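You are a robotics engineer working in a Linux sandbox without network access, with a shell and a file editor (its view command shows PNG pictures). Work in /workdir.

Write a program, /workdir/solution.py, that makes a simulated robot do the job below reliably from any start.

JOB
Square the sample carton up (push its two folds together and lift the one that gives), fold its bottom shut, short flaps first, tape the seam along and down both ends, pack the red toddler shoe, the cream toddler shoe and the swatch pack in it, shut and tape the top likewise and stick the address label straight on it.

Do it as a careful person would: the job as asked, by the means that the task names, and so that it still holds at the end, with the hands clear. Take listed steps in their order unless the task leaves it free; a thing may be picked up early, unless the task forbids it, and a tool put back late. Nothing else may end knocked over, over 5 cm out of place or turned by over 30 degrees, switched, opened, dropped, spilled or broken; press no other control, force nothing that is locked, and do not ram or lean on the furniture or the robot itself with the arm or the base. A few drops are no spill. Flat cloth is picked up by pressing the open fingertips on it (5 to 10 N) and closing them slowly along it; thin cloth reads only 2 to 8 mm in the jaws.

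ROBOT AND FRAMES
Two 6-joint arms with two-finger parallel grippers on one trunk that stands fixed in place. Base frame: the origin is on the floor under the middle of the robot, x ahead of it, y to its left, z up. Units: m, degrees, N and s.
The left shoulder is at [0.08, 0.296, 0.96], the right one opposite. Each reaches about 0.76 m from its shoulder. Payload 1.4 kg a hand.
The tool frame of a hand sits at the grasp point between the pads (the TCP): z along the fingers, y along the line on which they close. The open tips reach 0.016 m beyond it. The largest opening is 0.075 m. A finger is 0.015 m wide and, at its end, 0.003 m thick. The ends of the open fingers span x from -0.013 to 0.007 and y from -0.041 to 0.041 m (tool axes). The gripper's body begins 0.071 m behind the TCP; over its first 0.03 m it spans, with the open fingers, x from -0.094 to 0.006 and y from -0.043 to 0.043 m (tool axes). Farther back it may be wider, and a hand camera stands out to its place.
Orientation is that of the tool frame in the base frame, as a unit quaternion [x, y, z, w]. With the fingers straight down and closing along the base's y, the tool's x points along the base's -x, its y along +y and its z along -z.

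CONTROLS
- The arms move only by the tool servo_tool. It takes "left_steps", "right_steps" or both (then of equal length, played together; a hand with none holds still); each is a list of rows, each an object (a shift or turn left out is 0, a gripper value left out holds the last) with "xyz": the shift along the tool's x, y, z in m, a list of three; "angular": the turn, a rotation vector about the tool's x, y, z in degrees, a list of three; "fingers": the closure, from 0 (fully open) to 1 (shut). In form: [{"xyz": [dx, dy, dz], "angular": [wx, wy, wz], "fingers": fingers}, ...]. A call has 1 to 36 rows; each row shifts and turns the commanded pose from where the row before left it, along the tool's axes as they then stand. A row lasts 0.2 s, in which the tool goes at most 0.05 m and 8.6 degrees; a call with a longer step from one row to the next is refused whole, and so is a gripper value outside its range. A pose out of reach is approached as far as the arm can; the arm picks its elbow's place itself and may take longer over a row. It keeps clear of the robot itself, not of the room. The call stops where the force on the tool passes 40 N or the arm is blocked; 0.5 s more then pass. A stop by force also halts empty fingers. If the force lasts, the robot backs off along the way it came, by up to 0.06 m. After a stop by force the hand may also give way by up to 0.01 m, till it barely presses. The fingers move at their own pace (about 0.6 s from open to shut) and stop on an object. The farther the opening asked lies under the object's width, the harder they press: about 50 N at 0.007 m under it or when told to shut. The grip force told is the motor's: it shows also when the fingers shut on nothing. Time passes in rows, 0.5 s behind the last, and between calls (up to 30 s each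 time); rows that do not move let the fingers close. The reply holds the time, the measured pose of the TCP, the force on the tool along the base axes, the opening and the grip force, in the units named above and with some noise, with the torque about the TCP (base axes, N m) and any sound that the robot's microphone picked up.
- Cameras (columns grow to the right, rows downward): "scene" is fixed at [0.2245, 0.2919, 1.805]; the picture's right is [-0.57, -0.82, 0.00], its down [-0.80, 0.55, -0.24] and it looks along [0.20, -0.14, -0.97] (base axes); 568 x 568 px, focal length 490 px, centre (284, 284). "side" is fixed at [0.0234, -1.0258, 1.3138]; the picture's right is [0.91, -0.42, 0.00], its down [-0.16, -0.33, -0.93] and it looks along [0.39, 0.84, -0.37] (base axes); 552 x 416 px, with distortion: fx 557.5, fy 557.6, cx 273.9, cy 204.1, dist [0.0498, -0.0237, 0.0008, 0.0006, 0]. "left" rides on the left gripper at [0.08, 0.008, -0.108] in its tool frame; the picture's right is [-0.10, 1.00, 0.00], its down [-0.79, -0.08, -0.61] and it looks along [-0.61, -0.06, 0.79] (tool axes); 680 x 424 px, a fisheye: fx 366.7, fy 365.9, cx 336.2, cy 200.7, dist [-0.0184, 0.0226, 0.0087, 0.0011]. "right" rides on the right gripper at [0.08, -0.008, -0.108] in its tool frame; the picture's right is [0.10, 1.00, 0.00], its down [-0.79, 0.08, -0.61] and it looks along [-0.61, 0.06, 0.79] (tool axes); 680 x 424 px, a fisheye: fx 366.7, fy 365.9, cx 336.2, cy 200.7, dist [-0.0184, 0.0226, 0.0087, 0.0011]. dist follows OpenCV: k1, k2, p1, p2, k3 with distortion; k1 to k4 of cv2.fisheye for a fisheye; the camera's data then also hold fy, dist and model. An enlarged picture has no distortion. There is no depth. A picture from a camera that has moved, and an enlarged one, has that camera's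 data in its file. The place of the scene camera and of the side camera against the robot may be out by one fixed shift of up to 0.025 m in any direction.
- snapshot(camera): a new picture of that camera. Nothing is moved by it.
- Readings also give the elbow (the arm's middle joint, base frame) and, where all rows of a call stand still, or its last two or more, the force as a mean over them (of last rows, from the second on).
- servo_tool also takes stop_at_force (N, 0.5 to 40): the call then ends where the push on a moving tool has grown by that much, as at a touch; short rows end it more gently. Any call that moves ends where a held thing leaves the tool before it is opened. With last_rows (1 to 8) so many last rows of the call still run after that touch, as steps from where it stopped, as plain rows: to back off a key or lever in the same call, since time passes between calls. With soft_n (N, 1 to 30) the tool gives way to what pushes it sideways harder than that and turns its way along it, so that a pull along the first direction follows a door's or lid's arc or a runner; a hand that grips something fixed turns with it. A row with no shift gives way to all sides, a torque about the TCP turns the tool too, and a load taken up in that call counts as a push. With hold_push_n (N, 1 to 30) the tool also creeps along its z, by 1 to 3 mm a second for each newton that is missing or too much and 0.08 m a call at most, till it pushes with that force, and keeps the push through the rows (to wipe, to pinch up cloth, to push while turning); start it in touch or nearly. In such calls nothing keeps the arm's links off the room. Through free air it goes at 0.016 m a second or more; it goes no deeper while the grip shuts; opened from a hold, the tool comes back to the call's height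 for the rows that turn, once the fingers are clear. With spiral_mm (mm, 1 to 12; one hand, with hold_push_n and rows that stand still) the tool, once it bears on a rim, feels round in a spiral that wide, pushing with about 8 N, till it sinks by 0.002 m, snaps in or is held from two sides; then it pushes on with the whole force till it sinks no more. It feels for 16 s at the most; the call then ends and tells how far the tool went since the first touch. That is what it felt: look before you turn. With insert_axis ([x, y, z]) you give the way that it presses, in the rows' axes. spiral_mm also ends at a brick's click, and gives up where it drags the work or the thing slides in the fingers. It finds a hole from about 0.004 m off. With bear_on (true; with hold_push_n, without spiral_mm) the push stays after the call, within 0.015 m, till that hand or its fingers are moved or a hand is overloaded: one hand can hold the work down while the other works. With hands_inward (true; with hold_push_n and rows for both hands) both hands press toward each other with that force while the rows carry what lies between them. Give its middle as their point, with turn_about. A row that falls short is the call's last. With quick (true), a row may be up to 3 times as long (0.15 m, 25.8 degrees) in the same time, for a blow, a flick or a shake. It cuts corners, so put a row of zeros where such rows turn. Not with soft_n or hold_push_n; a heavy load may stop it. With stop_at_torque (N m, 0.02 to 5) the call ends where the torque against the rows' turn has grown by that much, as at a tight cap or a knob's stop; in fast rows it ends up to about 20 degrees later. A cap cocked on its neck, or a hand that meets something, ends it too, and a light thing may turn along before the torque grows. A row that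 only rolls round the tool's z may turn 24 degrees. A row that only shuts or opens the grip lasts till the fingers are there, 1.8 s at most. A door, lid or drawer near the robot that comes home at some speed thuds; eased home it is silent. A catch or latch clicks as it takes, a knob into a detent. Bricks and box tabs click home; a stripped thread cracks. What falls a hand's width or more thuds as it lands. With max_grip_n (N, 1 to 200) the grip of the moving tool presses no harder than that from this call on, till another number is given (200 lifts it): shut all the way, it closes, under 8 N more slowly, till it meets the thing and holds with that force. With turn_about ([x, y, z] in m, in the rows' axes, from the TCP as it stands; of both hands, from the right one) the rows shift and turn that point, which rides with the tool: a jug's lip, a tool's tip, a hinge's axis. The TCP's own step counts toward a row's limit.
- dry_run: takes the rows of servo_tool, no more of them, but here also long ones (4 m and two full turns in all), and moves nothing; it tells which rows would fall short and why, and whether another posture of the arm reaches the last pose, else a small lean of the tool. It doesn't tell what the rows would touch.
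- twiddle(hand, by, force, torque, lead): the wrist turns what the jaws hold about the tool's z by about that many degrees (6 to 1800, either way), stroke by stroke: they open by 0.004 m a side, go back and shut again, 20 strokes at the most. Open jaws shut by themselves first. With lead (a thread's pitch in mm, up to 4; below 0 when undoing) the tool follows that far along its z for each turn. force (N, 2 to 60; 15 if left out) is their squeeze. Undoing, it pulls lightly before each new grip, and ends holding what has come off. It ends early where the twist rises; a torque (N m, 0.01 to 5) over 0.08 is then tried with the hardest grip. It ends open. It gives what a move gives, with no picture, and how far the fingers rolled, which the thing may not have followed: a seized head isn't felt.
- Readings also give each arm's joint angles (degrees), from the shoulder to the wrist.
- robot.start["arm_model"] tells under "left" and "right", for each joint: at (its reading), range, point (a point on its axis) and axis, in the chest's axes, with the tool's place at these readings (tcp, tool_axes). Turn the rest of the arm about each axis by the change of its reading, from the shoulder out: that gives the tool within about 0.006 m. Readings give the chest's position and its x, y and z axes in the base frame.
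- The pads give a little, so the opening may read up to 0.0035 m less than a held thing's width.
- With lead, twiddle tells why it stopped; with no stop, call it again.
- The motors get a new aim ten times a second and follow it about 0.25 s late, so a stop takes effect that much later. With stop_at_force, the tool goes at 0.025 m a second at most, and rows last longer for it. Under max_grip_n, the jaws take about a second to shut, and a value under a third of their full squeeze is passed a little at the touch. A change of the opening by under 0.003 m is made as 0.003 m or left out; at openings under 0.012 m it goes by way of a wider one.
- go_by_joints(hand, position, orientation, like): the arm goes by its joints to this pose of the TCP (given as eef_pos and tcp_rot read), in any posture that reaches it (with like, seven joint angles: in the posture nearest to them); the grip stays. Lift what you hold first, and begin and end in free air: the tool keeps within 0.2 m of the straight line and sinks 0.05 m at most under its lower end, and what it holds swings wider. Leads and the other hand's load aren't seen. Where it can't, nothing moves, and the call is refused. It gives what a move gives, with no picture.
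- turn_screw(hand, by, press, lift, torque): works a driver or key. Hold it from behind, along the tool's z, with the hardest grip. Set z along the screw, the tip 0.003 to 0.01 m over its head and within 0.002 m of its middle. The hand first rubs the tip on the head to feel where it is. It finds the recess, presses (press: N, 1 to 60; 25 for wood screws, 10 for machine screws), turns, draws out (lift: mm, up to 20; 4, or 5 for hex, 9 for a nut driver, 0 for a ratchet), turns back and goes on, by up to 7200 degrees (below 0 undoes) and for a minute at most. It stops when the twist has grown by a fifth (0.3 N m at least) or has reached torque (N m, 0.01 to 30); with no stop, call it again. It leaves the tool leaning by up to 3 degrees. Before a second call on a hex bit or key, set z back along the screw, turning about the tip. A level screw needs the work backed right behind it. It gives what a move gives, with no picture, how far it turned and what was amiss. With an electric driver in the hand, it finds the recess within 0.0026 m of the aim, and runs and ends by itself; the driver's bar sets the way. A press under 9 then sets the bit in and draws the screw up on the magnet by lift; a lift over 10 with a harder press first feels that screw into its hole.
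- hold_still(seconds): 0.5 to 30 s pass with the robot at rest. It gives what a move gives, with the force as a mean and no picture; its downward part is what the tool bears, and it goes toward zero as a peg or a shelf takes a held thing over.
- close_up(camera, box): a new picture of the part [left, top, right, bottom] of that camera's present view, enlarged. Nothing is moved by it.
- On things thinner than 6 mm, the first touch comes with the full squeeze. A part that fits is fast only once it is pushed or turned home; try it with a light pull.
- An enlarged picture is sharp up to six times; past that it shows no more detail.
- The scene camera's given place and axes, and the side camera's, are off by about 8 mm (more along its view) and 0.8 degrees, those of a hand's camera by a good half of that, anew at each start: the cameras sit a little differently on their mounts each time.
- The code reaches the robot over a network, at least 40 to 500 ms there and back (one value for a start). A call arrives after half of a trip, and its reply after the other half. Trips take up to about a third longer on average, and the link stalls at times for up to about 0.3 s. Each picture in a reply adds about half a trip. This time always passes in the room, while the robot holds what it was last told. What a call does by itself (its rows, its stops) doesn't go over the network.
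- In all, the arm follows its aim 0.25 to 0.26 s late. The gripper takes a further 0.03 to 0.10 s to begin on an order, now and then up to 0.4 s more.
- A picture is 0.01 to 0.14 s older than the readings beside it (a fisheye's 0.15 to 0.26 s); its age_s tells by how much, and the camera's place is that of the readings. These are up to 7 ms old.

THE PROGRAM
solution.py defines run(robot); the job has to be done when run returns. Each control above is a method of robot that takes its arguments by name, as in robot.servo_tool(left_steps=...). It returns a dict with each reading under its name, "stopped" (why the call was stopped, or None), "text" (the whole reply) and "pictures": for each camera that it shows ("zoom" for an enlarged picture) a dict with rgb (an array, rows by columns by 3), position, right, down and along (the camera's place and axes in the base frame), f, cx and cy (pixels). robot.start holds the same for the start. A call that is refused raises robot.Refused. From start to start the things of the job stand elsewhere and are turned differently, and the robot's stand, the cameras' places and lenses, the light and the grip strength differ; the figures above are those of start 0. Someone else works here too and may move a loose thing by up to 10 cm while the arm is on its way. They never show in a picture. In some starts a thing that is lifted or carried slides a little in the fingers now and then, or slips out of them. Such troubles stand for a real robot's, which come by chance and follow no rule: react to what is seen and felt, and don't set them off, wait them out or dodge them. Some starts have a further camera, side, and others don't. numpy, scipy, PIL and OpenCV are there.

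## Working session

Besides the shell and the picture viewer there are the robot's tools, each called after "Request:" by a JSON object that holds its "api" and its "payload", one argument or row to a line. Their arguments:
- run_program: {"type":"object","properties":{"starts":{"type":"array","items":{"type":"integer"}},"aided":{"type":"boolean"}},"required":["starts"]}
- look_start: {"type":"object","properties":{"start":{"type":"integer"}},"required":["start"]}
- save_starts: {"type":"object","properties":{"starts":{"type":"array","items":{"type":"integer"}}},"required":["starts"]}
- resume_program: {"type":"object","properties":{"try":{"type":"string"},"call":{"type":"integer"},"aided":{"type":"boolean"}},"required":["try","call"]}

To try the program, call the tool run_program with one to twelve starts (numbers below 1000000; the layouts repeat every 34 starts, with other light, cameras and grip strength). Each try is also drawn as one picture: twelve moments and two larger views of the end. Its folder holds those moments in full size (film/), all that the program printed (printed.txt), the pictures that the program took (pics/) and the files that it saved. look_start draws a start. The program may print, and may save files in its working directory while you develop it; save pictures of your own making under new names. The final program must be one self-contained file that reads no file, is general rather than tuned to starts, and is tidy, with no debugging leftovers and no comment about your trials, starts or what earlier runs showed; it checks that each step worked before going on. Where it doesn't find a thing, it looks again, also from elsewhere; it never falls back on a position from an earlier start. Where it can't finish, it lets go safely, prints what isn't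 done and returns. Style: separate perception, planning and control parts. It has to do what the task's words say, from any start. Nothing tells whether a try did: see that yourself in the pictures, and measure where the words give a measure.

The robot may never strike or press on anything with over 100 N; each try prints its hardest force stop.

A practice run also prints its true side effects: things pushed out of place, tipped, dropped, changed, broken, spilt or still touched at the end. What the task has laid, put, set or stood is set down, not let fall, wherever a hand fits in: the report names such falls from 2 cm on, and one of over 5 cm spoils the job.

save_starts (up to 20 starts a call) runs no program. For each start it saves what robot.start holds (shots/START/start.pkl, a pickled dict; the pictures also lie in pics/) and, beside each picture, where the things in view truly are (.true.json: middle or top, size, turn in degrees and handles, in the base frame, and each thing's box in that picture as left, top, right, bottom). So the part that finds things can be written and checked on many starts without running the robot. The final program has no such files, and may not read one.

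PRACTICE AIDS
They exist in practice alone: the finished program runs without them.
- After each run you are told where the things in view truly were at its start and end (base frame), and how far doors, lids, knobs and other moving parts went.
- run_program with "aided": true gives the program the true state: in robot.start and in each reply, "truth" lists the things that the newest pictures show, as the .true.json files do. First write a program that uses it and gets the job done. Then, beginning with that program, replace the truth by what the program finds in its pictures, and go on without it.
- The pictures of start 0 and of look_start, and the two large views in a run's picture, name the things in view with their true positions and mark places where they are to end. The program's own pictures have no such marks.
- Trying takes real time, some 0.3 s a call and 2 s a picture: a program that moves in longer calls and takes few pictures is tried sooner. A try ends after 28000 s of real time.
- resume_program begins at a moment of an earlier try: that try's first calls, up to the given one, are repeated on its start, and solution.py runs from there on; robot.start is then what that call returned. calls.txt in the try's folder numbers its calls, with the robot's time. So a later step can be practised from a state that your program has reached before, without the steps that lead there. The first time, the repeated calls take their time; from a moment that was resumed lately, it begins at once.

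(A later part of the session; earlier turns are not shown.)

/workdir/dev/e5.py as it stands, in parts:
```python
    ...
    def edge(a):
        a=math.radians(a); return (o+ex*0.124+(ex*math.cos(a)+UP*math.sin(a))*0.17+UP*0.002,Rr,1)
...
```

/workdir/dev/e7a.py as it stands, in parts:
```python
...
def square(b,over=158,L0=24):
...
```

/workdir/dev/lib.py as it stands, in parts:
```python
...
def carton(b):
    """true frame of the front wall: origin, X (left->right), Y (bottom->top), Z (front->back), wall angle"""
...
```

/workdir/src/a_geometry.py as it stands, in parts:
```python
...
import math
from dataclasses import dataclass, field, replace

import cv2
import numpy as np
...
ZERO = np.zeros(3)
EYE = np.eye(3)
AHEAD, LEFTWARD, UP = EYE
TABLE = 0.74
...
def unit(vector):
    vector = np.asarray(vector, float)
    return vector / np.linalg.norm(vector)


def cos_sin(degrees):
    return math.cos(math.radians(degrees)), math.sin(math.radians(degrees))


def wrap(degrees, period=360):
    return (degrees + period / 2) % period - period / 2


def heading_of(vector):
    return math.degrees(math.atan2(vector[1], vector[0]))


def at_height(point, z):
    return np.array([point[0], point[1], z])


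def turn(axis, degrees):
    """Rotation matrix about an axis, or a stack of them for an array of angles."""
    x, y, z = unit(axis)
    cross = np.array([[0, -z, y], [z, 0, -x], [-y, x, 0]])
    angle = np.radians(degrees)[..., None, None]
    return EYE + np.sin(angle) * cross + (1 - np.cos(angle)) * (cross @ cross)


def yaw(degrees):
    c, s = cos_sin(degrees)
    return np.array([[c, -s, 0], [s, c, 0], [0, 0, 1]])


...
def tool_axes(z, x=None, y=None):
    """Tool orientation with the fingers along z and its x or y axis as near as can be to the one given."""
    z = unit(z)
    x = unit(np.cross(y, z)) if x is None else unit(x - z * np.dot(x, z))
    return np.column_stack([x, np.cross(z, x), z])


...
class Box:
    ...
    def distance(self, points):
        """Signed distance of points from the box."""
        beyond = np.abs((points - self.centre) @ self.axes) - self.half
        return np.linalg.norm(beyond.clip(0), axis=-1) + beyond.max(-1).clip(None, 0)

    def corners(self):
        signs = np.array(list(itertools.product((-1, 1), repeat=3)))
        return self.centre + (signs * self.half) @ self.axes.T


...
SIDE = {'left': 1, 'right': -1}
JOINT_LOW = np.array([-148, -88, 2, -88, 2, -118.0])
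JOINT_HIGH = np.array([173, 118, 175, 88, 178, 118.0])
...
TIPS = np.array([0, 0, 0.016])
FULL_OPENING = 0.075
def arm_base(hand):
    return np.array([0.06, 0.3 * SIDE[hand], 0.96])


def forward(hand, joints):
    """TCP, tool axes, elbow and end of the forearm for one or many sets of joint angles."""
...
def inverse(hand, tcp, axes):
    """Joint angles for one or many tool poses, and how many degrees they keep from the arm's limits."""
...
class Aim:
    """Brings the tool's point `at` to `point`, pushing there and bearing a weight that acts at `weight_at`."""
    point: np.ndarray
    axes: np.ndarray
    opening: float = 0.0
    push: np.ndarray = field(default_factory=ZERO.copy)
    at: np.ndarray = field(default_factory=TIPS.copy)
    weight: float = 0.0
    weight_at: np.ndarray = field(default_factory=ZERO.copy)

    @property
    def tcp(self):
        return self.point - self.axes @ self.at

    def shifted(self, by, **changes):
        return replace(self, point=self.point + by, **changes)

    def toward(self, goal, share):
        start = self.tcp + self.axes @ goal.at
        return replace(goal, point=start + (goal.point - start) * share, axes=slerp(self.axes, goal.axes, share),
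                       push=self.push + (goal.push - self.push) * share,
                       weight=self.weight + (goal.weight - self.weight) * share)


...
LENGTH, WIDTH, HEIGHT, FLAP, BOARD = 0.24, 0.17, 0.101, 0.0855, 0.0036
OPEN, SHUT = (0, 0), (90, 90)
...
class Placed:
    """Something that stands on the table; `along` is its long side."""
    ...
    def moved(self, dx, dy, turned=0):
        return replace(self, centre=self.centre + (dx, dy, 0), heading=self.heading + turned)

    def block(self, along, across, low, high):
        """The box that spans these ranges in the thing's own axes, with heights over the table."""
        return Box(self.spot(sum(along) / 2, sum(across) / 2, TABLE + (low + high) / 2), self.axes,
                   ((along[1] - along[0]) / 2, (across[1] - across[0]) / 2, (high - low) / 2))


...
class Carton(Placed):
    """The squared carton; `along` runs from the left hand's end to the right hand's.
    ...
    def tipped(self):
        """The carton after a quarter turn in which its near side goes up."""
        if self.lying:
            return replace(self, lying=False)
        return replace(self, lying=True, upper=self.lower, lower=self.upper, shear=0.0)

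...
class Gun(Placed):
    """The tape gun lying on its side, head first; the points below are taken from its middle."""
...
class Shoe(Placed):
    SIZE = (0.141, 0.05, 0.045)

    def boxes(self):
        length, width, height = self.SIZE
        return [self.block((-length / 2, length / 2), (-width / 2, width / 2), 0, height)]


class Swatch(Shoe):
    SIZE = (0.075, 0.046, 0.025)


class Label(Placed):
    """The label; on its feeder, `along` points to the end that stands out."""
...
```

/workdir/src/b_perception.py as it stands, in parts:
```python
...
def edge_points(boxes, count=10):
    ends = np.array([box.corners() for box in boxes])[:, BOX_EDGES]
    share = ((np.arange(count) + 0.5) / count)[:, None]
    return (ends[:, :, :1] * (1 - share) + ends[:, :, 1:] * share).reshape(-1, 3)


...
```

View /workdir/pics/a.png

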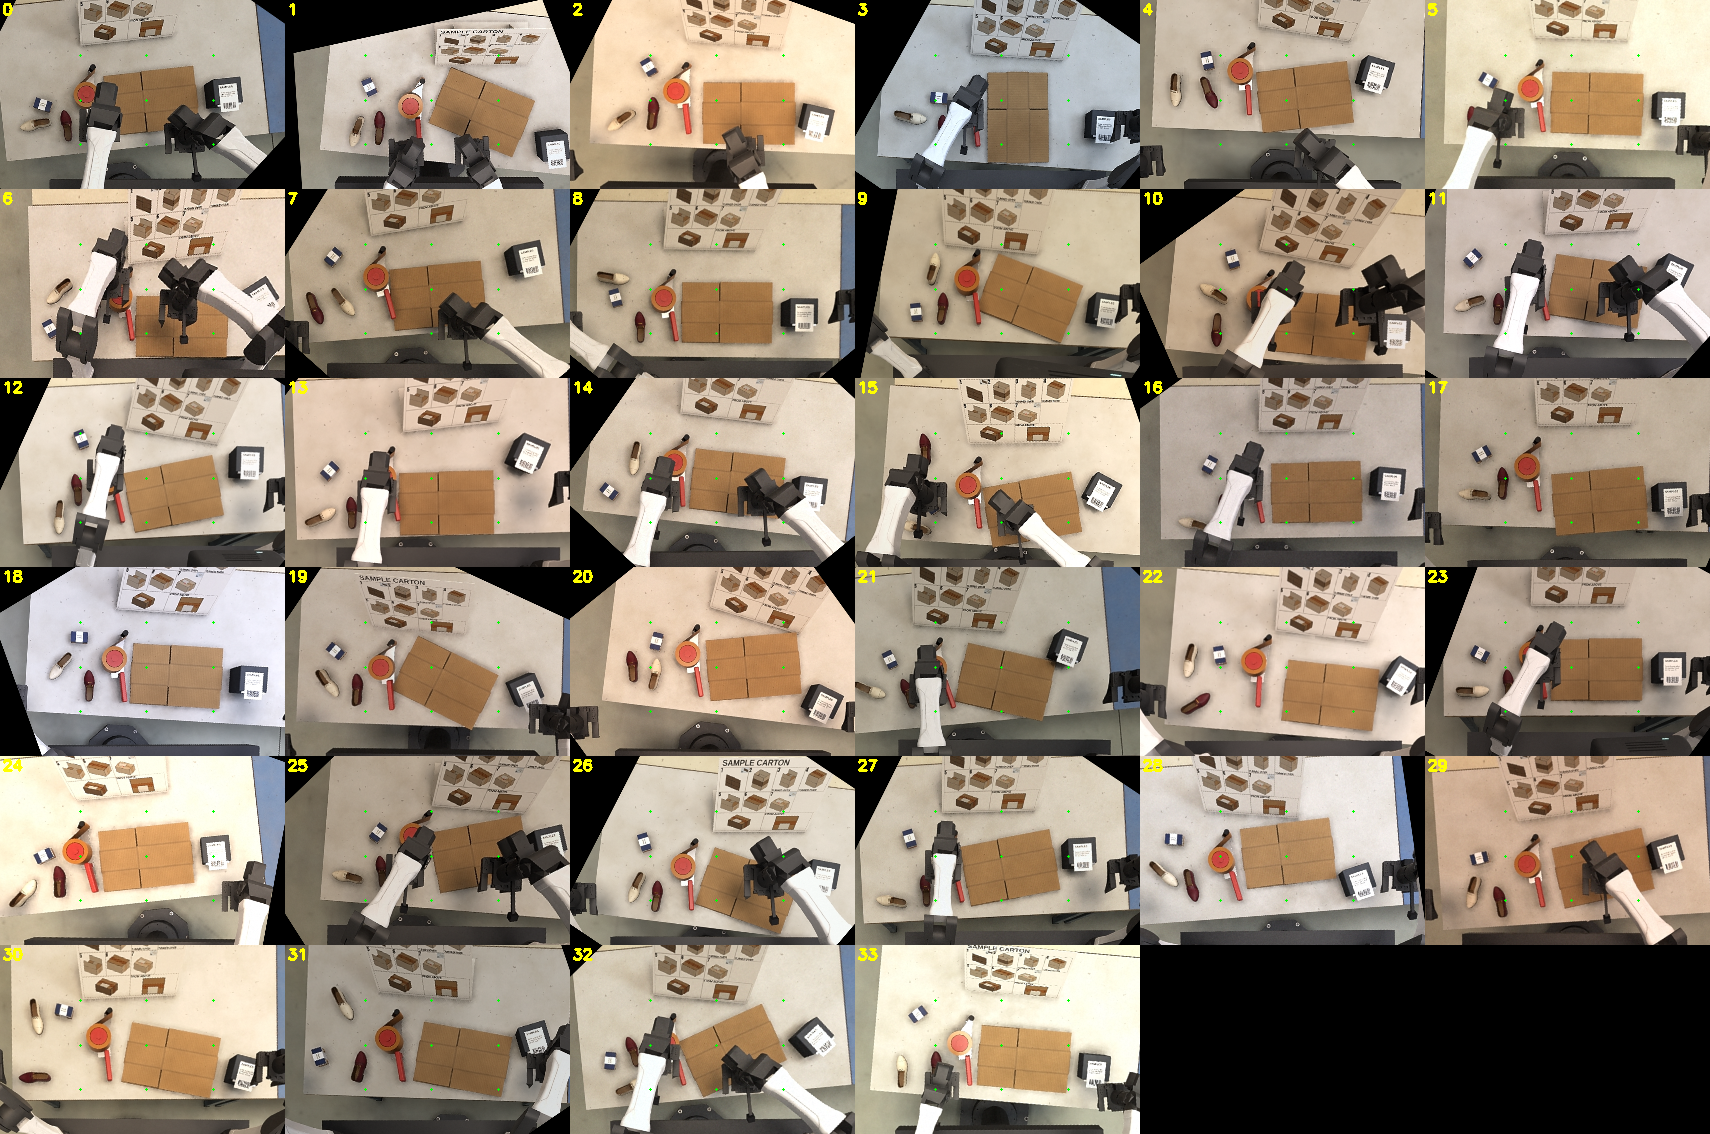

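View /workdir/start0/pics/000_side.png

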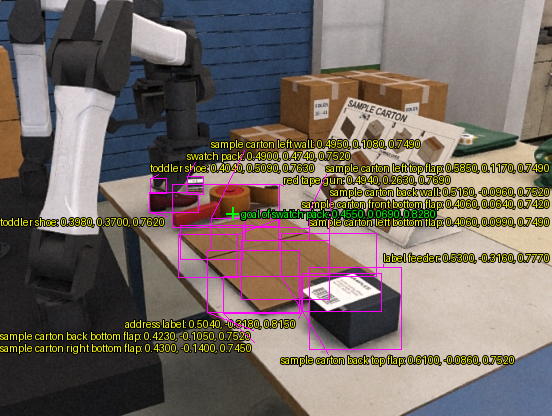

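```bash
cd /workdir && cat > src/c_planning.py <<'EOF'

# ======================================================================================================
# PLANNING
# ======================================================================================================

# --- Room for the arms ---

FINGER_BALLS = np.array([(x, side * y, z, radius) for x, y, z, radius in (
    (-0.003, 0, 0.008, 0.005), (0, 0.002, -0.02, 0.006), (-0.035, 0.003, -0.02, 0.006),
    (-0.002, 0.008, -0.055, 0.01), (-0.065, 0.008, -0.055, 0.01)) for side in (1, -1)])
HAND_BALLS = np.array([(x, y, -0.087, 0.016) for x in (-0.08, -0.044, -0.008) for y in (-0.029, 0.029)]
                      + [(-0.044, 0, -0.13, 0.033), (-0.044, 0, -0.17, 0.04), (0.04, 0, -0.122, 0.012), (0.092, 0, -0.124, 0.024)])
NO_BALLS = np.zeros((0, 4))
TRUNK = Box(np.array([-0.03, 0, 0.8]), EYE, (0.15, 0.42, 0.1))
WORK_DEPTH = 0.42
JOINT_MARGIN, CLEARANCE = 7, 0.014
FINGERS_DOWN = np.array([[0, -1, 0], [-1, 0, 0], [0, 0, -1.0]])


def arm_balls(hand, joints, opening, load=NO_BALLS):
    """Balls (x, y, z, radius) round an arm, from its fingertips to its shoulder, and round what it holds."""
    tcp, axes, elbow, forearm_end = forward(hand, joints)
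    local = np.vstack([FINGER_BALLS, HAND_BALLS, load])
    spread = np.r_[np.resize((0.5, -0.5), len(FINGER_BALLS)), np.zeros(len(local) - len(FINGER_BALLS))][:, None] * LEFTWARD
    tool = tcp[..., None, :] + (local[:, :3] + np.asarray(opening)[..., None, None] * spread) @ np.swapaxes(axes, -1, -2)
    links = [elbow + (forearm_end - elbow) * share for share in (1, 0.8, 0.6, 0.4, 0.2, 0)]
    links += [elbow + (arm_base(hand) - elbow) * share for share in (0.25, 0.5, 0.75, 1)]
    centres = np.concatenate([tool, np.stack(links, -2)], -2)
    return np.concatenate([centres, np.broadcast_to(np.r_[local[:, 3], [0.042] * len(links)], centres.shape[:-1])[..., None]], -1)


def gap_to_boxes(balls, boxes):
    return np.min([(box.distance(balls[..., :3]) - balls[..., 3]).min(-1) for box in boxes] + [np.ones(balls.shape[:-2])], axis=0)


def gap_between(first, second):
    apart = np.linalg.norm(first[..., :, None, :3] - second[..., None, :, :3], axis=-1)
    return (apart - first[..., :, None, 3] - second[..., None, :, 3]).min((-1, -2), initial=1)


def gap_to_robot_and_table(balls):
    outer = balls[..., len(FINGER_BALLS):-9, :]
    return np.min([(outer[..., 2] - outer[..., 3]).min(-1) - TABLE, gap_to_boxes(outer, [TRUNK]) - 0.01,
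                   gap_between(balls[..., :-9, :], balls[..., -4:, :]) - 0.015], axis=0)


@dataclass
class Bench:
    """What stands on the table, and the table's front edge as (slope, offset)."""
    edge: tuple
    things: dict

    def boxes(self, *but):
        slope, offset = self.edge
        back = Placed(np.array([offset, 0, TABLE]), -heading_of((1, slope))).block((WORK_DEPTH, 1), (-0.3, 0.1), 0, 0.15)
        return [back] + [box for name, thing in self.things.items() if name not in but for box in thing.boxes()]

    def room_for(self, carton):
        """How far the carton keeps from the other things, and its footing from the table's edge."""
        flat = isinstance(carton, FlatCarton)
        length, width = (carton.HALF, HEIGHT / 2) if flat else (LENGTH / 2, HEIGHT / 2 if carton.lying else WIDTH / 2)
        footing = carton.block((-length, length), (-width, width), 0, 0).corners()
        width += FLAP * (flat or carton.lying)
        outline = edge_points([carton.block((-length, length), (-width, width), 0.02, 0.02)])
        beyond = footing[:, 0] - np.polyval(self.edge, footing[:, 1])
        return [beyond.min(), min(box.distance(outline).min() for box in self.boxes()) + (0.006 if flat else -0.01)]


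@dataclass
class Stroke:
    """The phases of a piece of work, each with the hands' paths; all of a hand but its first `bare` balls keeps off `work`."""
    phases: dict
    work: list = ()
    bare: int = len(FINGER_BALLS)
    load: np.ndarray = field(default_factory=NO_BALLS.copy)
    gaps: list = ()
    result: object = None
    place: object = None
    strain: float = 0.0
    cost: float = 0.0

    @property
    def sound(self):
        return self.strain < 0.8

    def tracks(self):
        """Each hand's aims through all phases, in step."""
        tracks = {hand: [] for paths in self.phases.values() for hand in paths}
        for paths in self.phases.values():
            count = max(len(path) for path in paths.values())
            for hand, track in tracks.items():
                path = paths.get(hand) or track[-1:] or next(later[hand][:1] for later in self.phases.values() if hand in later)
                track += path + path[-1:] * (count - len(path))
        return tracks

    def strains(self, boxes):
        """For each aim and each limit: 0 while the margin is kept, 1 at the limit."""
        slacks, gaps, arms = [], [self.gaps], []
        for hand, track in self.tracks().items():
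            joints, slack = inverse(hand, np.array([aim.tcp for aim in track]), np.array([aim.axes for aim in track]))
            balls = arm_balls(hand, joints, [aim.opening for aim in track], self.load if hand == 'left' else NO_BALLS)
            own = np.concatenate([balls[:, :len(FINGER_BALLS) + len(HAND_BALLS)], balls[:, -10:]], axis=1)
            slacks.append(slack)
            gaps += [gap_to_boxes(own, boxes), gap_to_boxes(own[:, self.bare:], self.work), gap_to_robot_and_table(own)]
            arms.append(balls)
        if len(arms) == 2:
            gaps.append(gap_between(*arms) - 0.004)
        return np.concatenate([1 - np.concatenate(slacks) / JOINT_MARGIN, 1 - np.concatenate(gaps) / CLEARANCE]).clip(0)


def tune(build, place, bench, movable=False, but=(), **ranges):
    """The stroke build(place, **values) that best keeps its margins.

    Each range is (low, liked, high) or (low, liked, high, weight). With `movable`, the place is sought too.
    """
    if movable:
        ranges.update(dx=(-0.15, 0, 0.15), dy=(-0.15, 0, 0.15), turned=(-50, 0, 50))
    low, liked, high, weight = np.array([(*span, 1)[:4] for span in ranges.values()], float).T
    boxes = bench.boxes(*but)

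    def stroke_for(x):
        values = dict(zip(ranges, low + x * (high - low)))
        spot = place.moved(values.pop('dx'), values.pop('dy'), values.pop('turned')) if movable else place
        stroke = build(spot, **values)
        return replace(stroke, place=spot, gaps=[*stroke.gaps, *(bench.room_for(spot) if movable else ())])

    start = np.clip((liked - low) / (high - low), 0.005, 0.995)
    best = least_squares(lambda x: np.r_[stroke_for(x).strains(boxes), weight * (x - start)], start,
                         bounds=(0, 1), max_nfev=22, ftol=0.01, xtol=0.002)
    stroke = stroke_for(best.x)
    return replace(stroke, strain=stroke.strains(boxes).max(), cost=best.cost)


def cheapest(strokes):
    return min(strokes, key=lambda stroke: stroke.cost)


def find_route(hand, start, goal, opening, load, boxes, other):
    """A way in joint angles that keeps off the boxes and the other arm's balls, and by how much it fails to."""
    shares = np.linspace(0, 1, 31)
    blend = np.array([np.interp(shares, (0, 1 / 3, 2 / 3, 1), row) for row in np.eye(4)]).T
    reach = np.array([1, 1, 0.8, 0.6, 0.5, 0.4])

    def gaps(joints):
        balls = arm_balls(hand, joints, opening, load)
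        return np.min([gap_to_boxes(balls[..., :-4, :], boxes), gap_between(balls, other), gap_to_robot_and_table(balls),
                       balls[..., 0, 2] - TABLE, np.linalg.norm((balls[..., -10, :3] - arm_base(hand))[..., :2], axis=-1) - 0.08], axis=0)

    ends = gaps(np.array([start, goal])) - 0.002

    def rate(knots):
        ways = blend @ knots
        away = [np.linalg.norm((ways - end) * reach, axis=-1) for end in (start, goal)]
        found = gaps(ways)
        lack = (np.minimum(np.minimum(ends[0] + away[0] / 1500, ends[1] + away[1] / 1500), 0.025) - found).clip(0)
        length = np.linalg.norm(np.diff(knots, axis=1) * reach, axis=(1, 2))
        return lack.sum(-1) * 3000 + length, lack.max(-1), (min(0.004, *ends) - found.min(-1)).clip(0)

    random = np.random.default_rng(0)
    tries = np.linspace(start, goal, 4)[None]
    for spread in (12, 25, 40, 12, 40, 25, 12, 40, 25, 12, 6, 6, 0):
        costs, lacks, fails = rate(tries)
        best = costs.argmin()
        if lacks[best] < 0.004 or not spread:
            return blend @ tries[best], fails[best]
        tries = np.repeat(tries[best][None], 30, axis=0)
        noise = spread * (random.normal(size=(29, 1, 6)) + random.normal(size=(29, 2, 6)) / 2) * random.uniform(size=(29, 1, 6))
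        tries[1:, 1:3] = (tries[1:, 1:3] + noise).clip(JOINT_LOW + (30, 50, 5, 5, 5, 5), JOINT_HIGH - (60, 5, 5, 5, 5, 5))


def aim_of(hand, joints, like):
    tcp, axes, _, _ = forward(hand, joints)
    return replace(like, point=tcp + axes @ like.at, axes=axes)


def aside(hand, swing):
    """The hand drawn back beside its shoulder, swung outward by so much."""
    return aim_of(hand, np.array([-swing, -8, 100, 76, 90, -40]), Aim(ZERO, EYE))


def hand_axes(place, hand, pitch=0.0, lean=0.0, roll=0.0):
    """Fingers down at the work: pitched away from the robot, the hand leant to its own side, its camera rolled outward."""
    side = SIDE[hand]
    return place.axes @ turn(AHEAD, pitch) @ turn(LEFTWARD, -side * lean) @ yaw(-side * roll) @ FINGERS_DOWN


def both(aim, *keys, hands=tuple(SIDE)):
    return {hand: [aim(hand, *key) for key in keys] for hand in hands}


def of_hand(hand, left, right):
    return left if hand == 'left' else right


# --- The flat carton ---

def plan_sight(flat, bench, pitch, lean, roll):
    """Both hands' cameras look at the flat carton."""
    def build(place, distance, apart, nearer, **angles):
        def aim(hand):
            axes = hand_axes(place, hand, *(angles[f'{hand}_{name}'] for name in ('pitch', 'lean', 'roll')))
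            sight = np.array([0.08, 0, -0.108]) + distance * np.array([-0.42, 0, 0.91])
            return Aim(place.spot(-SIDE[hand] * apart, -nearer, TABLE), axes, FULL_OPENING, at=sight)

        return Stroke({'come': both(aim, ())}, [place.block((-0.5, 0.5), (-0.3, 0.3), 0, 0.08), place.block((0, 0), (-1, 1), 0, 1)], 0)

    angles = {f'{hand}_{name}': (angle - 25, angle, angle + 25, 2) for hand in SIDE
              for name, angle in (('pitch', pitch), ('lean', lean), ('roll', roll))}
    return tune(build, Placed(flat.centre, -90), bench, distance=(0.24, 0.32, 0.36), apart=(0, 0.04, 0.12), nearer=(-0.06, 0, 0.1), **angles)


def plan_drag(flat, goal, bench):
    """Two fingertips press on the flat carton and slide it toward the goal."""
    def build(flat, share, line, apart, nearer, pitch, lean):
        def state(part):
            return flat.moved(*(goal.centre - flat.centre)[:2] * part * share, (goal.heading - flat.heading) * part * share)

        def aim(hand, part, height, force):
            grip = Placed(state(part).centre, line + state(part).heading - state(0.5).heading)
            axes = hand_axes(Placed(ZERO, -90), hand, pitch, lean)
            return Aim(grip.spot(-SIDE[hand] * apart, -nearer, TABLE + height), axes, push=-UP * force)

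        phases = {'come': both(aim, (0, 0.1, 0), (0, 0.025, 0)),
                  'work': both(aim, (0, 0.008, 0), *[(part, 0.008, 3) for part in np.linspace(0, 1, 7)], (1, 0.008, 0)),
                  'go': both(aim, (1, 0.1, 0))}
        return Stroke(phases, result=state(1))

    return tune(build, flat, bench, share=(0.3, 1, 1, 3), line=(-130, -90, -50), apart=(0.07, 0.11, 0.115),
                nearer=(-0.02, 0, 0.02), pitch=(-10, 10, 35), lean=(0, 15, 35))


def plan_square(flat, bench, movable=False):
    """The left tip stops the fold that stays down; the right one lifts the other and takes the tube past square."""
    face = np.array([0, 0.008, -0.016])

    def build(flat, pitch, lean, across, slide):
        along = flat.along

        def aim(hand, x, z, lean, push=ZERO, at=TIPS):
            axes = turn(flat.across, -SIDE[hand] * lean) @ hand_axes(flat, hand, pitch)
            return Aim(flat.spot(x - flat.HALF, across, TABLE + z), axes, push=push, at=at)

        def pair(*rows):
            return {'left': [left for left, _ in rows], 'right': [right for _, right in rows]}

        def beside(z, push=ZERO):
            return aim('left', -0.011, z, 0, push), aim('right', 0.425, z, 0, push)

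        def squeeze(force, z, up):
            return aim('left', 0.005, 0, lean, along * force - UP * 2), aim('right', 0.418, z, 0, UP * up - along * force)

        def rise(angle, force, inward=0, outward=lean, at=TIPS):
            c, s = cos_sin(angle)
            push = (along + UP * WIDTH * s / (LENGTH + WIDTH * c)) * force
            shift, climb = (slide * min(angle - 55, 35) / 35, 0.015) if at is face and angle >= 55 else (0, 0)
            x, z = (0.242, 0.007) if at is face else (0.246, -0.004)
            return (aim('left', 0.005 + shift + climb * c / s, climb, outward, push),
                    aim('right', x + shift + WIDTH * c, z + WIDTH * s, -inward, -push, at))

        def over(angle, inward, press, pull=1.1):
            c, s = cos_sin(angle + 2)
            push = (UP * c - along * s) * pull - (along * c + UP * s) * press
            return aim('right', 0.242 + slide + WIDTH * c, 0.007 + WIDTH * s, -inward, push, face)

        back = over(110, 15, 0, 0)
        away = aim('left', slide - 0.17, 0.16, 20)
        phases = {
            'come': pair(beside(0.13), beside(0.07), beside(0.045), beside(0.015)),
            'touch': pair(beside(0, -UP * 2)),
            'close': pair(squeeze(6, 0, -2)),
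            'lift': pair(squeeze(10, 0, 0), squeeze(10, 0.02, 2)),
            'press': pair(*[squeeze(force, 0.02, 1) for force in (16, 20, 24, 28)]),
            'raise': pair(rise(14, 22), rise(20, 17), rise(30, 12)),
            'open': pair(rise(42, 7), rise(55, 3), rise(70, 2), rise(80, 1.5), *[rise(angle, 0) for angle in (60, 40, 25, 15)]),
            'regrip': {'left': [aim('left', -0.001, 0, lean)],
                       'right': [rise(15, 0)[1].shifted(along * 0.015), rise(20, 0, at=face)[1].shifted(along * 0.016)]},
            'erect': pair(*[rise(*row, at=face) for row in ((22, 3), (35, 2.5), (48, 2), (55, 1.5, 5), (65, 1.5, 12),
                                                            (78, 1.5, 22, 28), (90, 1.5, 32, 35), (97, 1.5, 35, 38))]),
            'bear': {'right': [over(95, 35, 3)]},
            'yield': {'left': [aim('left', slide - 0.025, 0.04, 38), away]},
            'overbend': {'right': [over(110, 35, 2), over(125, 30, 1.5), over(140, 20, 1), over(150, 15, 0.5)]},
            'ease': {'right': [over(140, 15, 0), over(125, 15, 0), over(110, 15, 0)]},
            'go': {'right': [back.shifted(UP * 0.07 + along * 0.03)]}}
        return Stroke(phases, result=Carton(flat.spot(LENGTH / 2 + slide - flat.HALF, 0, TABLE), flat.heading, lying=True))

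    return tune(build, flat, bench, movable, pitch=(0, 10, 32, 2), lean=(20, 24, 27, 2), across=(-0.025, 0, 0.025), slide=(0.09, 0.12, 0.13))


# --- Moving the squared carton ---

def plan_tip(carton, goal, bench, movable=False):
    """Both hands squeeze the end walls and turn the carton's near side up; it comes down close to the goal."""
    def build(carton, first, short, left_lean, right_lean, goal_x, goal_y, goal_turn):
        after = replace(carton.tipped(), centre=goal.centre, heading=goal.heading).moved(goal_x, goal_y, goal_turn)
        start, end = carton.balance_point, after.balance_point
        low, high = start[2] - TABLE, end[2] - TABLE

        def aim(hand, angle, lift, gap, force, ease=0):
            c, s = cos_sin(angle)
            share = min(1, angle / (90 - short))
            frame = Placed(ZERO, carton.heading + (after.heading - carton.heading) * share)
            rest = cos_sin(max(angle, 90 - short))
            pin = start + (end + after.across * (low * rest[1] - high * rest[0] - low) - start) * share
            inward = frame.along * SIDE[hand]
            axes = hand_axes(frame, hand, first - (90 - short) * share + ease, of_hand(hand, left_lean, right_lean))
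            return Aim(at_height(pin, TABLE + low * c + high * s + lift) - inward * (LENGTH / 2 + 0.005 + gap), axes, push=inward * force)

        phases = {'come': both(aim, (0, 0.08, 0.045, 0, -15), (0, 0, 0.02, 0)),
                  'squeeze': both(aim, (0, 0, 0, 0), (0, 0, 0, 11)),
                  'work': both(aim, *[(angle, 0.025, 0, 11) for angle in np.linspace(0, 90 - short, 7)],
                               *[(90 - short * part, -0.004, 0, 11) for part in (1, 0.5, 0)]),
                  'ease': both(aim, (90, 0, 0, 0), (90, 0, 0.025, 0)),
                  'go': both(aim, (90, 0.04, 0.05, 0, 15))}
        return Stroke(phases, gaps=bench.room_for(after), result=after)

    return tune(build, carton, bench, movable, first=(45, 67, 85), short=(0, 2, 22, 1.5), left_lean=(15, 42, 52), right_lean=(15, 42, 52),
                goal_x=(-0.08, 0, 0.08, 2), goal_y=(-0.08, 0, 0.08, 2), goal_turn=(-30, 0, 30, 2))


def plan_shift(carton, goal, bench):
    """Both hands squeeze two opposite walls and take the carton toward the goal, as far round as they can."""
    def build(carton, quarters, share, **angles):
        half = (WIDTH if quarters % 2 else LENGTH) / 2 + 0.006
        height = carton.middle[2] if carton.lying else carton.rim - 0.028
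        lift = 0.012 if carton.lower == OPEN else 0.003

        def state(part):
            return carton.moved(*(goal.centre - carton.centre)[:2] * part, (goal.heading - carton.heading) * part * share)

        def aim(hand, part, up, gap, force):
            frame = Placed(state(part).centre, state(part).heading + 90 * quarters)
            lean = angles[hand + '_lean'] * (1 - part) + angles[hand + '_last_lean'] * part
            return Aim(frame.spot(-SIDE[hand] * (half + gap), 0, height + up), hand_axes(frame, hand, angles[hand + '_pitch'], lean),
                       push=frame.along * SIDE[hand] * force)

        phases = {'come': both(aim, (0, 0.04, 0.035, 0), (0, 0, 0.02, 0)),
                  'squeeze': both(aim, (0, 0, 0, 0), (0, 0, 0, 7)),
                  'work': both(aim, *[(part, lift, 0, 7) for part in np.linspace(0, 1, 9)], (1, -0.002, 0, 7)),
                  'ease': both(aim, (1, 0, 0, 0), (1, 0, 0.02, 0)),
                  'go': both(aim, (1, 0.04, 0.035, 0))}
        return Stroke(phases, result=state(1))

    least = 12 if carton.upper == SHUT else 24
    angles = {f'{hand}_{name}': span for hand in SIDE for name, span in (
        ('pitch', (-35, 10, 55, 0.5)), ('lean', (least, 30, 55, 0.5)), ('last_lean', (least, 30, 55, 0.5)))}
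    whole = goal.heading - carton.heading
    most = min(1, 110 / max(abs(whole), 1))
    grips = [quarters for quarters in range(0, 4, 1 if carton.upper == SHUT and not carton.lying else 2)
             if -150 < wrap(carton.heading + 90 * quarters) < -10]
    return cheapest(tune(partial(build, quarters=quarters), carton, bench, share=(most / 10, most, most, 3), **angles) for quarters in grips or [0])


# --- Flaps ---

OUTER_CORNER = np.array([0.005, 0, 0.016])
LONG_FLAP_FORCES = ((0, 0), (3, 3), (8, 5.5), (15, 8), (30, 8.5), (45, 8), (60, 7), (75, 6.5), (90, 7))


def on_flap(carton, outward, angle, radius, gap):
    """A point over an upper flap, given the way that its wall faces, and the direction that folds the flap."""
    short = abs(outward @ carton.along) > 0.5
    c, s = cos_sin(angle)
    crease = at_height(carton.centre + outward * (LENGTH if short else WIDTH) / 2, carton.rim - BOARD * short)
    folding = -UP * s - outward * c
    return crease + (UP * c - outward * s) * radius - folding * gap, folding


def plan_short_flaps(carton, bend, bench, movable=False):
    """Each hand folds the short flap at its end, by `bend` degrees."""
    def build(carton, left_pitch, right_pitch, lean, across, radius):
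        def aim(hand, angle, force, gap=0.004, out=0):
            point, folding = on_flap(carton, -SIDE[hand] * carton.along, angle, radius + out, gap)
            leaning = np.interp(angle, (0, 90, 135, 160), (42, lean, 15, 8))
            axes = hand_axes(carton, hand, of_hand(hand, left_pitch, right_pitch), leaning, 90)
            return Aim(point + carton.across * across, axes, push=folding * force, at=OUTER_CORNER)

        rest = 0.6 * bend
        phases = {'come': both(aim, (0, 0, 0.055, 0.005), (0, 0, 0.025)),
                  'work': both(aim, *[(angle, min(angle / 15, 3 + angle / 100)) for angle in np.linspace(0, bend, 9)]),
                  'ease': both(aim, (0.85 * bend, 3), (0.7 * bend, 1), (0.55 * bend, 0)),
                  'go': both(aim, (0.55 * bend, 0, 0.04, -0.015), (25, 0, 0.05, 0.025))}
        return Stroke(phases, replace(carton, upper=(170, 0)).boxes(), result=replace(carton, upper=(rest, 0)))

    return tune(build, carton, bench, movable, left_pitch=(-5, 8, 30), right_pitch=(-5, 8, 30), lean=(22, 26, 36),
                across=(-0.03, 0, 0.04), radius=(0.045, 0.055, 0.06))


def long_flap_aim(carton, hand, pitch, lean, along, angle, force, gap=0.006, radius=0.065):
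    """The left hand works the near long flap and the right hand the far one."""
    point, folding = on_flap(carton, -SIDE[hand] * carton.across, angle, radius, gap)
    axes = hand_axes(carton, hand, pitch - angle / 12, lean, 90)
    return Aim(point - SIDE[hand] * carton.along * along, axes, push=folding * force)


def plan_long_flaps(carton, bench, movable=False):
    """Both long flaps are folded at once over short flaps that stay down by themselves."""
    def build(carton, left_pitch, right_pitch, left_lean, right_lean, along):
        def aim(hand, *key):
            return long_flap_aim(carton, hand, of_hand(hand, left_pitch, right_pitch), of_hand(hand, left_lean, right_lean), along, *key)

        phases = {'come': both(aim, (0, 0, 0.03, 0.1), (0, 0, 0.025, 0.062)),
                  'work': both(aim, *LONG_FLAP_FORCES),
                  'ease': both(aim, (75, 2), (50, 0), (30, 0)),
                  'go': both(aim, (20, 0, 0.01, 0.085))}
        return Stroke(phases, result=replace(carton, upper=(90, 50)))

    return tune(build, carton, bench, movable, left_pitch=(10, 30, 40), right_pitch=(0, 12, 28, 2), left_lean=(30, 42, 50),
                right_lean=(25, 42, 50), along=(0, 0.01, 0.02, 2))


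def plan_straddle(carton, bench, movable=False):
    """For short flaps that spring up: the open hands take the far flap between their fingers, so that the lower tips
    hold the short flaps down while the upper fingers fold it; then the right hand keeps it down and the left folds the near one."""
    def build(carton, pitch, lean, along, near_pitch):
        def astride(hand, angle, force, opening=FULL_OPENING, pitch=pitch, gap=0.0, back=0.0):
            axes = hand_axes(carton, hand, pitch, lean, 90)
            upper_tip = np.array([0, np.sign(axes[2, 1]) * opening / 2, 0.016])
            height = opening * cos_sin(pitch)[1] - 0.004 * (angle < 70)
            if angle < pitch:
                point, folding = on_flap(carton, carton.across, angle, FLAP, BOARD + gap)
                down = turn(carton.along, pitch) @ -UP
                point = point + down * (carton.rim + height - point[2]) / down[2]
            else:
                point, folding = on_flap(carton, carton.across, angle, 0.064, BOARD)
            point = point - SIDE[hand] * carton.along * along - axes[:, 2] * back
            return Aim(point, axes, opening, folding * force - UP * 2 * (0 < angle < 70 and not back), upper_tip)

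        def aim(hand, *key):
            return long_flap_aim(carton, hand, *of_hand(hand, (near_pitch, 42, 0), (22, lean, along)), *key)

        last = (60, 4, 0.054)
        phases = {'come': both(astride, (0, 0, FULL_OPENING, pitch, 0.022, 0.075), (0, 0, FULL_OPENING, pitch, 0.018, 0.045)),
                  'work': both(astride, (0, 0, FULL_OPENING, pitch, 0.012, 0.02), (1, 0, FULL_OPENING, pitch, 0.008),
                               (3, 1.5), (8, 3), (15, 4), (30, 4.5), (48, 4.5, 0.07), last),
                  'take over': {'right': [astride('right', 68, 7, 0.04)], 'left': [astride('left', 60, 0, 0.054, back=0.005)]},
                  'hold': {'right': [astride('right', 80, 8, 0.015, 30), aim('right', 90, 12)],
                           'left': [astride('left', 60, 0, 0.054, back=0.01).shifted(UP * 0.02 + carton.across * 0.01)]},
                  'cross': {'left': [astride('left', 60, 0, 0.054, back=0.01).shifted(UP * 0.09, opening=0), aim('left', 0, 0, 0.03, 0.115),
                                     aim('left', 0, 0, 0.03, 0.062)]},
                  'fold': both(aim, *LONG_FLAP_FORCES, hands=['left']),
                  'ease': both(aim, (90, 6), (75, 2), (50, 0), (30, 0)),
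                  'go': both(aim, (20, 0, 0.01, 0.085))}
        phases['fold']['right'] = [replace(aim('right', 90, 0), push=-UP * 13 - 0.6 * at_height(left.push, 0)) for left in phases['fold']['left']]
        return Stroke(phases, result=replace(carton, upper=(88, 48)))

    return tune(build, carton, bench, movable, pitch=(36, 41, 46), lean=(26, 34, 44), along=(0.055, 0.062, 0.072), near_pitch=(10, 28, 40))


# --- Taping ---

@dataclass(frozen=True)
class Hold:
    """Where the middle and the axes of a held thing lie in the tool's frame."""
    middle: np.ndarray
    axes: np.ndarray

    @staticmethod
    def at(point, tilt):
        """The hold of a tool that grips this point of the thing from above, its fingers tilted toward the thing's x."""
        tool = turn(LEFTWARD, -tilt) @ np.diag([-1.0, 1, -1])
        return Hold(-tool.T @ point, tool.T)

    def balls(self, balls):
        balls = np.array(balls, float)
        return np.column_stack([self.middle + balls[:, :3] @ self.axes.T, balls[:, 3]])

    def aim(self, point, axes, of=ZERO, **more):
        """The aim that brings the thing's point `of` there and gives the thing these axes."""
        return Aim(point, axes @ self.axes.T, at=self.middle + self.axes @ of, **more)


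GUN_GRIP = np.array([-0.06, Gun.HANDLE[1], -0.002])
GUN_BALLS = [(*Gun.ROLL, 0.06), (*Gun.ROLLER + (0, 0, 0.016), 0.014), (*Gun.ROLLER - (0, 0, 0.016), 0.014),
             (0.105, -0.025, 0, 0.032), (-0.14, Gun.HANDLE[1], 0, 0.02), (-0.1, Gun.HANDLE[1], 0, 0.02)]


def gun_aim(hold, point, axes, of=ZERO, borne=1.0, **more):
    return hold.aim(point, axes, of, weight=Gun.WEIGHT * borne, weight_at=hold.middle + hold.axes @ Gun.WEIGHT_AT, **more)


def gun_phases(gun, hold):
    """Taking the gun from its place and laying it back."""
    def path(*keys, opening=0):
        return {'left': [gun_aim(hold, gun.middle + UP * up, gun.axes, borne=borne, opening=opening) for up, borne in keys]}

    return {'reach': path((0.12, 0), (0.05, 0), opening=0.05), 'grasp': path((0, 0), opening=0.05),
            'lift': path((0.016, 1), (0.12, 1)), 'lower': path((0.12, 1), (0.015, 1)), 'lay': path((0.006, 0.75), (0, 0)),
            'leave': path((0.12, 0), opening=0.05)}


def tape_phases(carton, hold, top_angle, leg_angle, lean, along):
    """The right hand holds the flaps down; the roller runs from past the seam's middle to the left end and down the wall."""
    out = -carton.along

    def holder(up, opening, force, against=0):
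        return Aim(carton.spot(along, 0, carton.top + up), hand_axes(carton, 'right', 0, lean, 90), opening, out * against - UP * force)

    def roller(run, up, angle, push=ZERO):
        c, s = cos_sin(angle)
        head, side = -UP * c - out * s, UP * s - out * c
        return gun_aim(hold, carton.spot(-run, 0, carton.top + up), np.column_stack([head, side, np.cross(head, side)]), Gun.ROLLER, push=push)

    radius = Gun.ROLLER_RADIUS
    wall = LENGTH / 2 + BOARD + radius
    return {'come': {'right': [holder(0.09, FULL_OPENING, 0), holder(0.055, FULL_OPENING, 0)]},
            'hold': {'right': [holder(0.03, FULL_OPENING, 0), holder(0.015, 0.064, 7), holder(0.002, 0.056, 15)]},
            'over': {'left': [roller(0.03, 0.07, top_angle + 4), roller(-0.02, 0.035, top_angle)]},
            'press': {'left': [roller(-0.02, radius, top_angle), roller(-0.02, radius, top_angle, -UP * 8)]},
            'seam': {'left': [roller(run, radius, top_angle, -UP * 8) for run in (0.045, 0.112)]},
            'round': {'left': [roller(0.112, radius + 0.002, top_angle), roller(wall + 0.012, radius + 0.002, leg_angle),
                               roller(wall + 0.012, -0.012, leg_angle), roller(wall, -0.012, leg_angle)]},
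            'lean': {'left': [roller(wall, -0.012, leg_angle, -out * 8)], 'right': [holder(0.002, 0.056, 17, 5)]},
            'leg': {'left': [roller(wall, -depth, leg_angle, -out * 8) for depth in (0.03, 0.05, 0.07)]},
            'ease': {'left': [roller(wall, -0.07, leg_angle)], 'right': [holder(0.002, 0.056, 15)]},
            'cut': {'left': [roller(wall + 0.02, -0.06, leg_angle), roller(0.26, -0.04, leg_angle + 6)]},
            'go': {'left': [roller(0.25, 0.03, leg_angle + 8)]},
            'release': {'right': [holder(0.002, 0.056, 0), holder(0.05, 0.056, 0)]}}


def plan_tape(carton, bench, movable=False):
    """Its result is the hold of the gun and the maker of the taping phases for any carton and hold."""
    def build(carton, tilt, **values):
        hold, maker = Hold.at(GUN_GRIP, tilt), partial(tape_phases, **values)
        phases = {**maker(carton, hold), **gun_phases(bench.things['gun'], hold)}
        return Stroke(phases, replace(carton, upper=SHUT).boxes(), load=hold.balls(GUN_BALLS), result=(hold, maker))

    return tune(build, carton, bench, movable, ['gun'], tilt=(18, 21, 38, 2), top_angle=(42, 62, 76), leg_angle=(45, 62, 76),
                lean=(20, 38, 48), along=(0.07, 0.085, 0.1))


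# --- Packing ---

def plan_pack(name, spot, carton, bench):
    """Takes a thing by its sides and sets it down lengthwise in the carton, at spot = (along, across)."""
    def build(thing, tilt, lean, grip, along, across):
        length, width, height = thing.SIZE
        hold = Hold.at(np.array([grip, 0, 0.004]), tilt)
        middle, floor = at_height(thing.centre, TABLE + height / 2), TABLE + 2 * BOARD + height / 2
        taken = hold.aim(middle + UP * 0.037 * abs(cos_sin(lean)[1]), thing.axes @ turn(AHEAD, lean), opening=FULL_OPENING)
        taken = taken.shifted(UP * max(0, 0.02 - height / 2 - 0.004))
        upward = unit(UP - taken.axes[:, 2])

        def inside(up, opening=0.0, share=1.0):
            return hold.aim(carton.spot(along, across * share, floor + up), carton.axes, opening=opening)

        free = thing.GRIPPED + 0.016
        phases = {'come': [taken.shifted(upward * 0.1), taken.shifted(upward * 0.055)],
                  'grasp': [taken.shifted(upward * 0.025), taken],
                  'lift': [taken.shifted(UP * 0.02, opening=0), taken.shifted(upward * 0.1, opening=0)],
                  'over': [inside(0.205, share=0.6)],
                  'lower': [inside(0.14, share=0.6), inside(0.1, share=0.8), inside(0.06), inside(0.025)],
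                  'set': [inside(0)],
                  'go': [inside(up, free, share) for up, share in ((0.01, 1), (0.05, 1), (0.1, 0.6), (0.2, 0.6))]}
        load = hold.balls([(x, 0, 0, height / 2 + 0.008) for x in np.linspace(-1, 1, 4) * (length / 2 - 0.015)])
        return Stroke({phase: {'left': path} for phase, path in phases.items()}, carton.boxes(), load=load, result=hold)

    thing = bench.things[name]
    return cheapest(tune(build, thing.moved(0, 0, flip), bench, but=[name], tilt=(-35, 450 * spot[0], 45), lean=(-35, 0, 35, 4),
                         grip=(-0.015, 0, 0.015), along=(spot[0] - 0.04, spot[0], spot[0] + 0.04, 4),
                         across=(spot[1] - 0.004, spot[1], spot[1] + 0.004)) for flip in (0, 180))


# --- The label ---

PINCH = np.array([-0.003, 0, 0.012])


def plan_label(carton, bench, movable=False):
    """The right hand pinches the label's free end and lays it along the near flap; the left one pins and presses it."""
    label = bench.things['label']

    def build(carton, flip, skew, dip, last_dip, along, pitch, lean):
        laid = Label(carton.spot(along, -0.038, carton.top + 0.002), carton.heading)

        def pinch(label, dip, back, up, opening=0.0, force=0):
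            c, s = cos_sin(dip)
            way = yaw(skew) @ -label.along
            point = label.spot(0.045, 0.026 * cos_sin(skew)[1], label.centre[2] + up) - way * back
            return Aim(point, tool_axes(way * c - UP * s, y=UP * flip), opening, -UP * force, PINCH)

        def press(along, up, force=0, opening=0.0):
            axes = hand_axes(carton, 'left', 0 if opening else pitch, lean, 90)
            return Aim(laid.spot(along, 0, laid.centre[2] + up), axes, opening, -UP * force, OUTER_CORNER)

        phases = {'come': {'right': [pinch(label, dip, 0.05, 0.05, 0.03), pinch(label, dip, 0.04, 0, 0.03)]},
                  'grasp': {'right': [pinch(label, dip, 0, 0, 0.03)]},
                  'peel': {'right': [pinch(label, dip, 0, up).shifted(label.along * out)
                                     for up, out in ((0.015, 0.01), (0.04, 0.03), (0.12, 0.03))]},
                  'over': {'right': [pinch(laid, dip, 0, 0.09), pinch(laid, dip, 0, 0.045)]},
                  'lay': {'right': [pinch(laid, last_dip, 0, 0.025), pinch(laid, last_dip, 0, 0.008)]},
                  'touch': {'right': [pinch(laid, last_dip, 0, 0.003, force=2)]},
                  'near': {'left': [press(-0.01, 0.06), press(-0.005, 0.025)]},
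                  'pin': {'left': [press(-0.005, 0), press(-0.005, 0, 6)]},
                  'go': {'right': [pinch(laid, last_dip, back, up, 0.011) for back, up in ((0, 0.008), (0.035, 0.008), (0.09, 0.05))]},
                  'dab': {'left': [press(-0.005, 0), press(-0.005, 0.015)]
                          + [press(along, up, force, 0.04) for along in (-0.022, -0.045, 0, 0.022, 0.045)
                             for up, force in ((0.015, 0), (0, 0), (0, 8), (0, 8), (0, 0), (0.015, 0))]}}
        work = replace(carton, upper=SHUT).boxes() + label.boxes()[1:]
        return Stroke(phases, work, 6, result=laid)

    return cheapest(tune(partial(build, flip=flip), carton, bench, movable, ['label'], skew=skews, dip=(8, 15, 35, 2), last_dip=(20, 30, 42),
                         along=(-0.01, 0, 0.045), pitch=(0, 10, 30), lean=(15, 35, 45))
                    for flip, skews in ((1, (-90, 0, 40)), (-1, (-40, 30, 90))))
EOF
python3 - <<'EOF'
import re
p='/workdir/src/a_geometry.py'; s=open(p).read()
s=s.replace("from dataclasses import dataclass, field, replace\n","from dataclasses import dataclass, field, replace\nfrom functools import partial\n")
s=s.replace('''    @property
    def rim(self):''','''    @property
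    def balance_point(self):
        """The empty carton's centre of weight, which lies toward its open end."""
        return self.middle + (-self.across if self.lying else UP) * 0.013 * ((self.upper == OPEN) - (self.lower == OPEN))

    @property
    def rim(self):''')
s=s.replace("    SIZE = (0.141, 0.05, 0.045)\n","    SIZE, GRIPPED = (0.141, 0.05, 0.045), 0.038\n").replace("    SIZE = (0.075, 0.046, 0.025)\n","    SIZE, GRIPPED = (0.075, 0.046, 0.025), 0.045\n")
open(p,'w').write(s)
EOF
cat > an/l2.py <<'EOF'
import glob,json
def truth(s):
    T={}
    for f in glob.glob(f'/workdir/shots/{s}/pics/*.true.json'):
        for t in json.load(open(f))['things']:
            n=t['name']
            if n=='toddler shoe': n='red shoe' if t['size'][2]<0.0445 else 'cream shoe'
            T[n.replace('sample carton ','')]=t
    return T
if __name__=='__main__':
    for s in range(34):
        T=truth(s); m=[k for k in ('inside','red shoe','cream shoe','swatch pack','address label','red tape gun') if k not in T]
        if m: print(s,m)
EOF
python3 an/l2.py
```

```text
4 ['red tape gun']
7 ['red tape gun']
8 ['red tape gun']
9 ['red tape gun']
17 ['red tape gun']
18 ['red tape gun']
19 ['red tape gun']
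20 ['red tape gun']
22 ['red tape gun']
24 ['red tape gun']
26 ['red tape gun']
30 ['red tape gun']
31 ['red tape gun']
```

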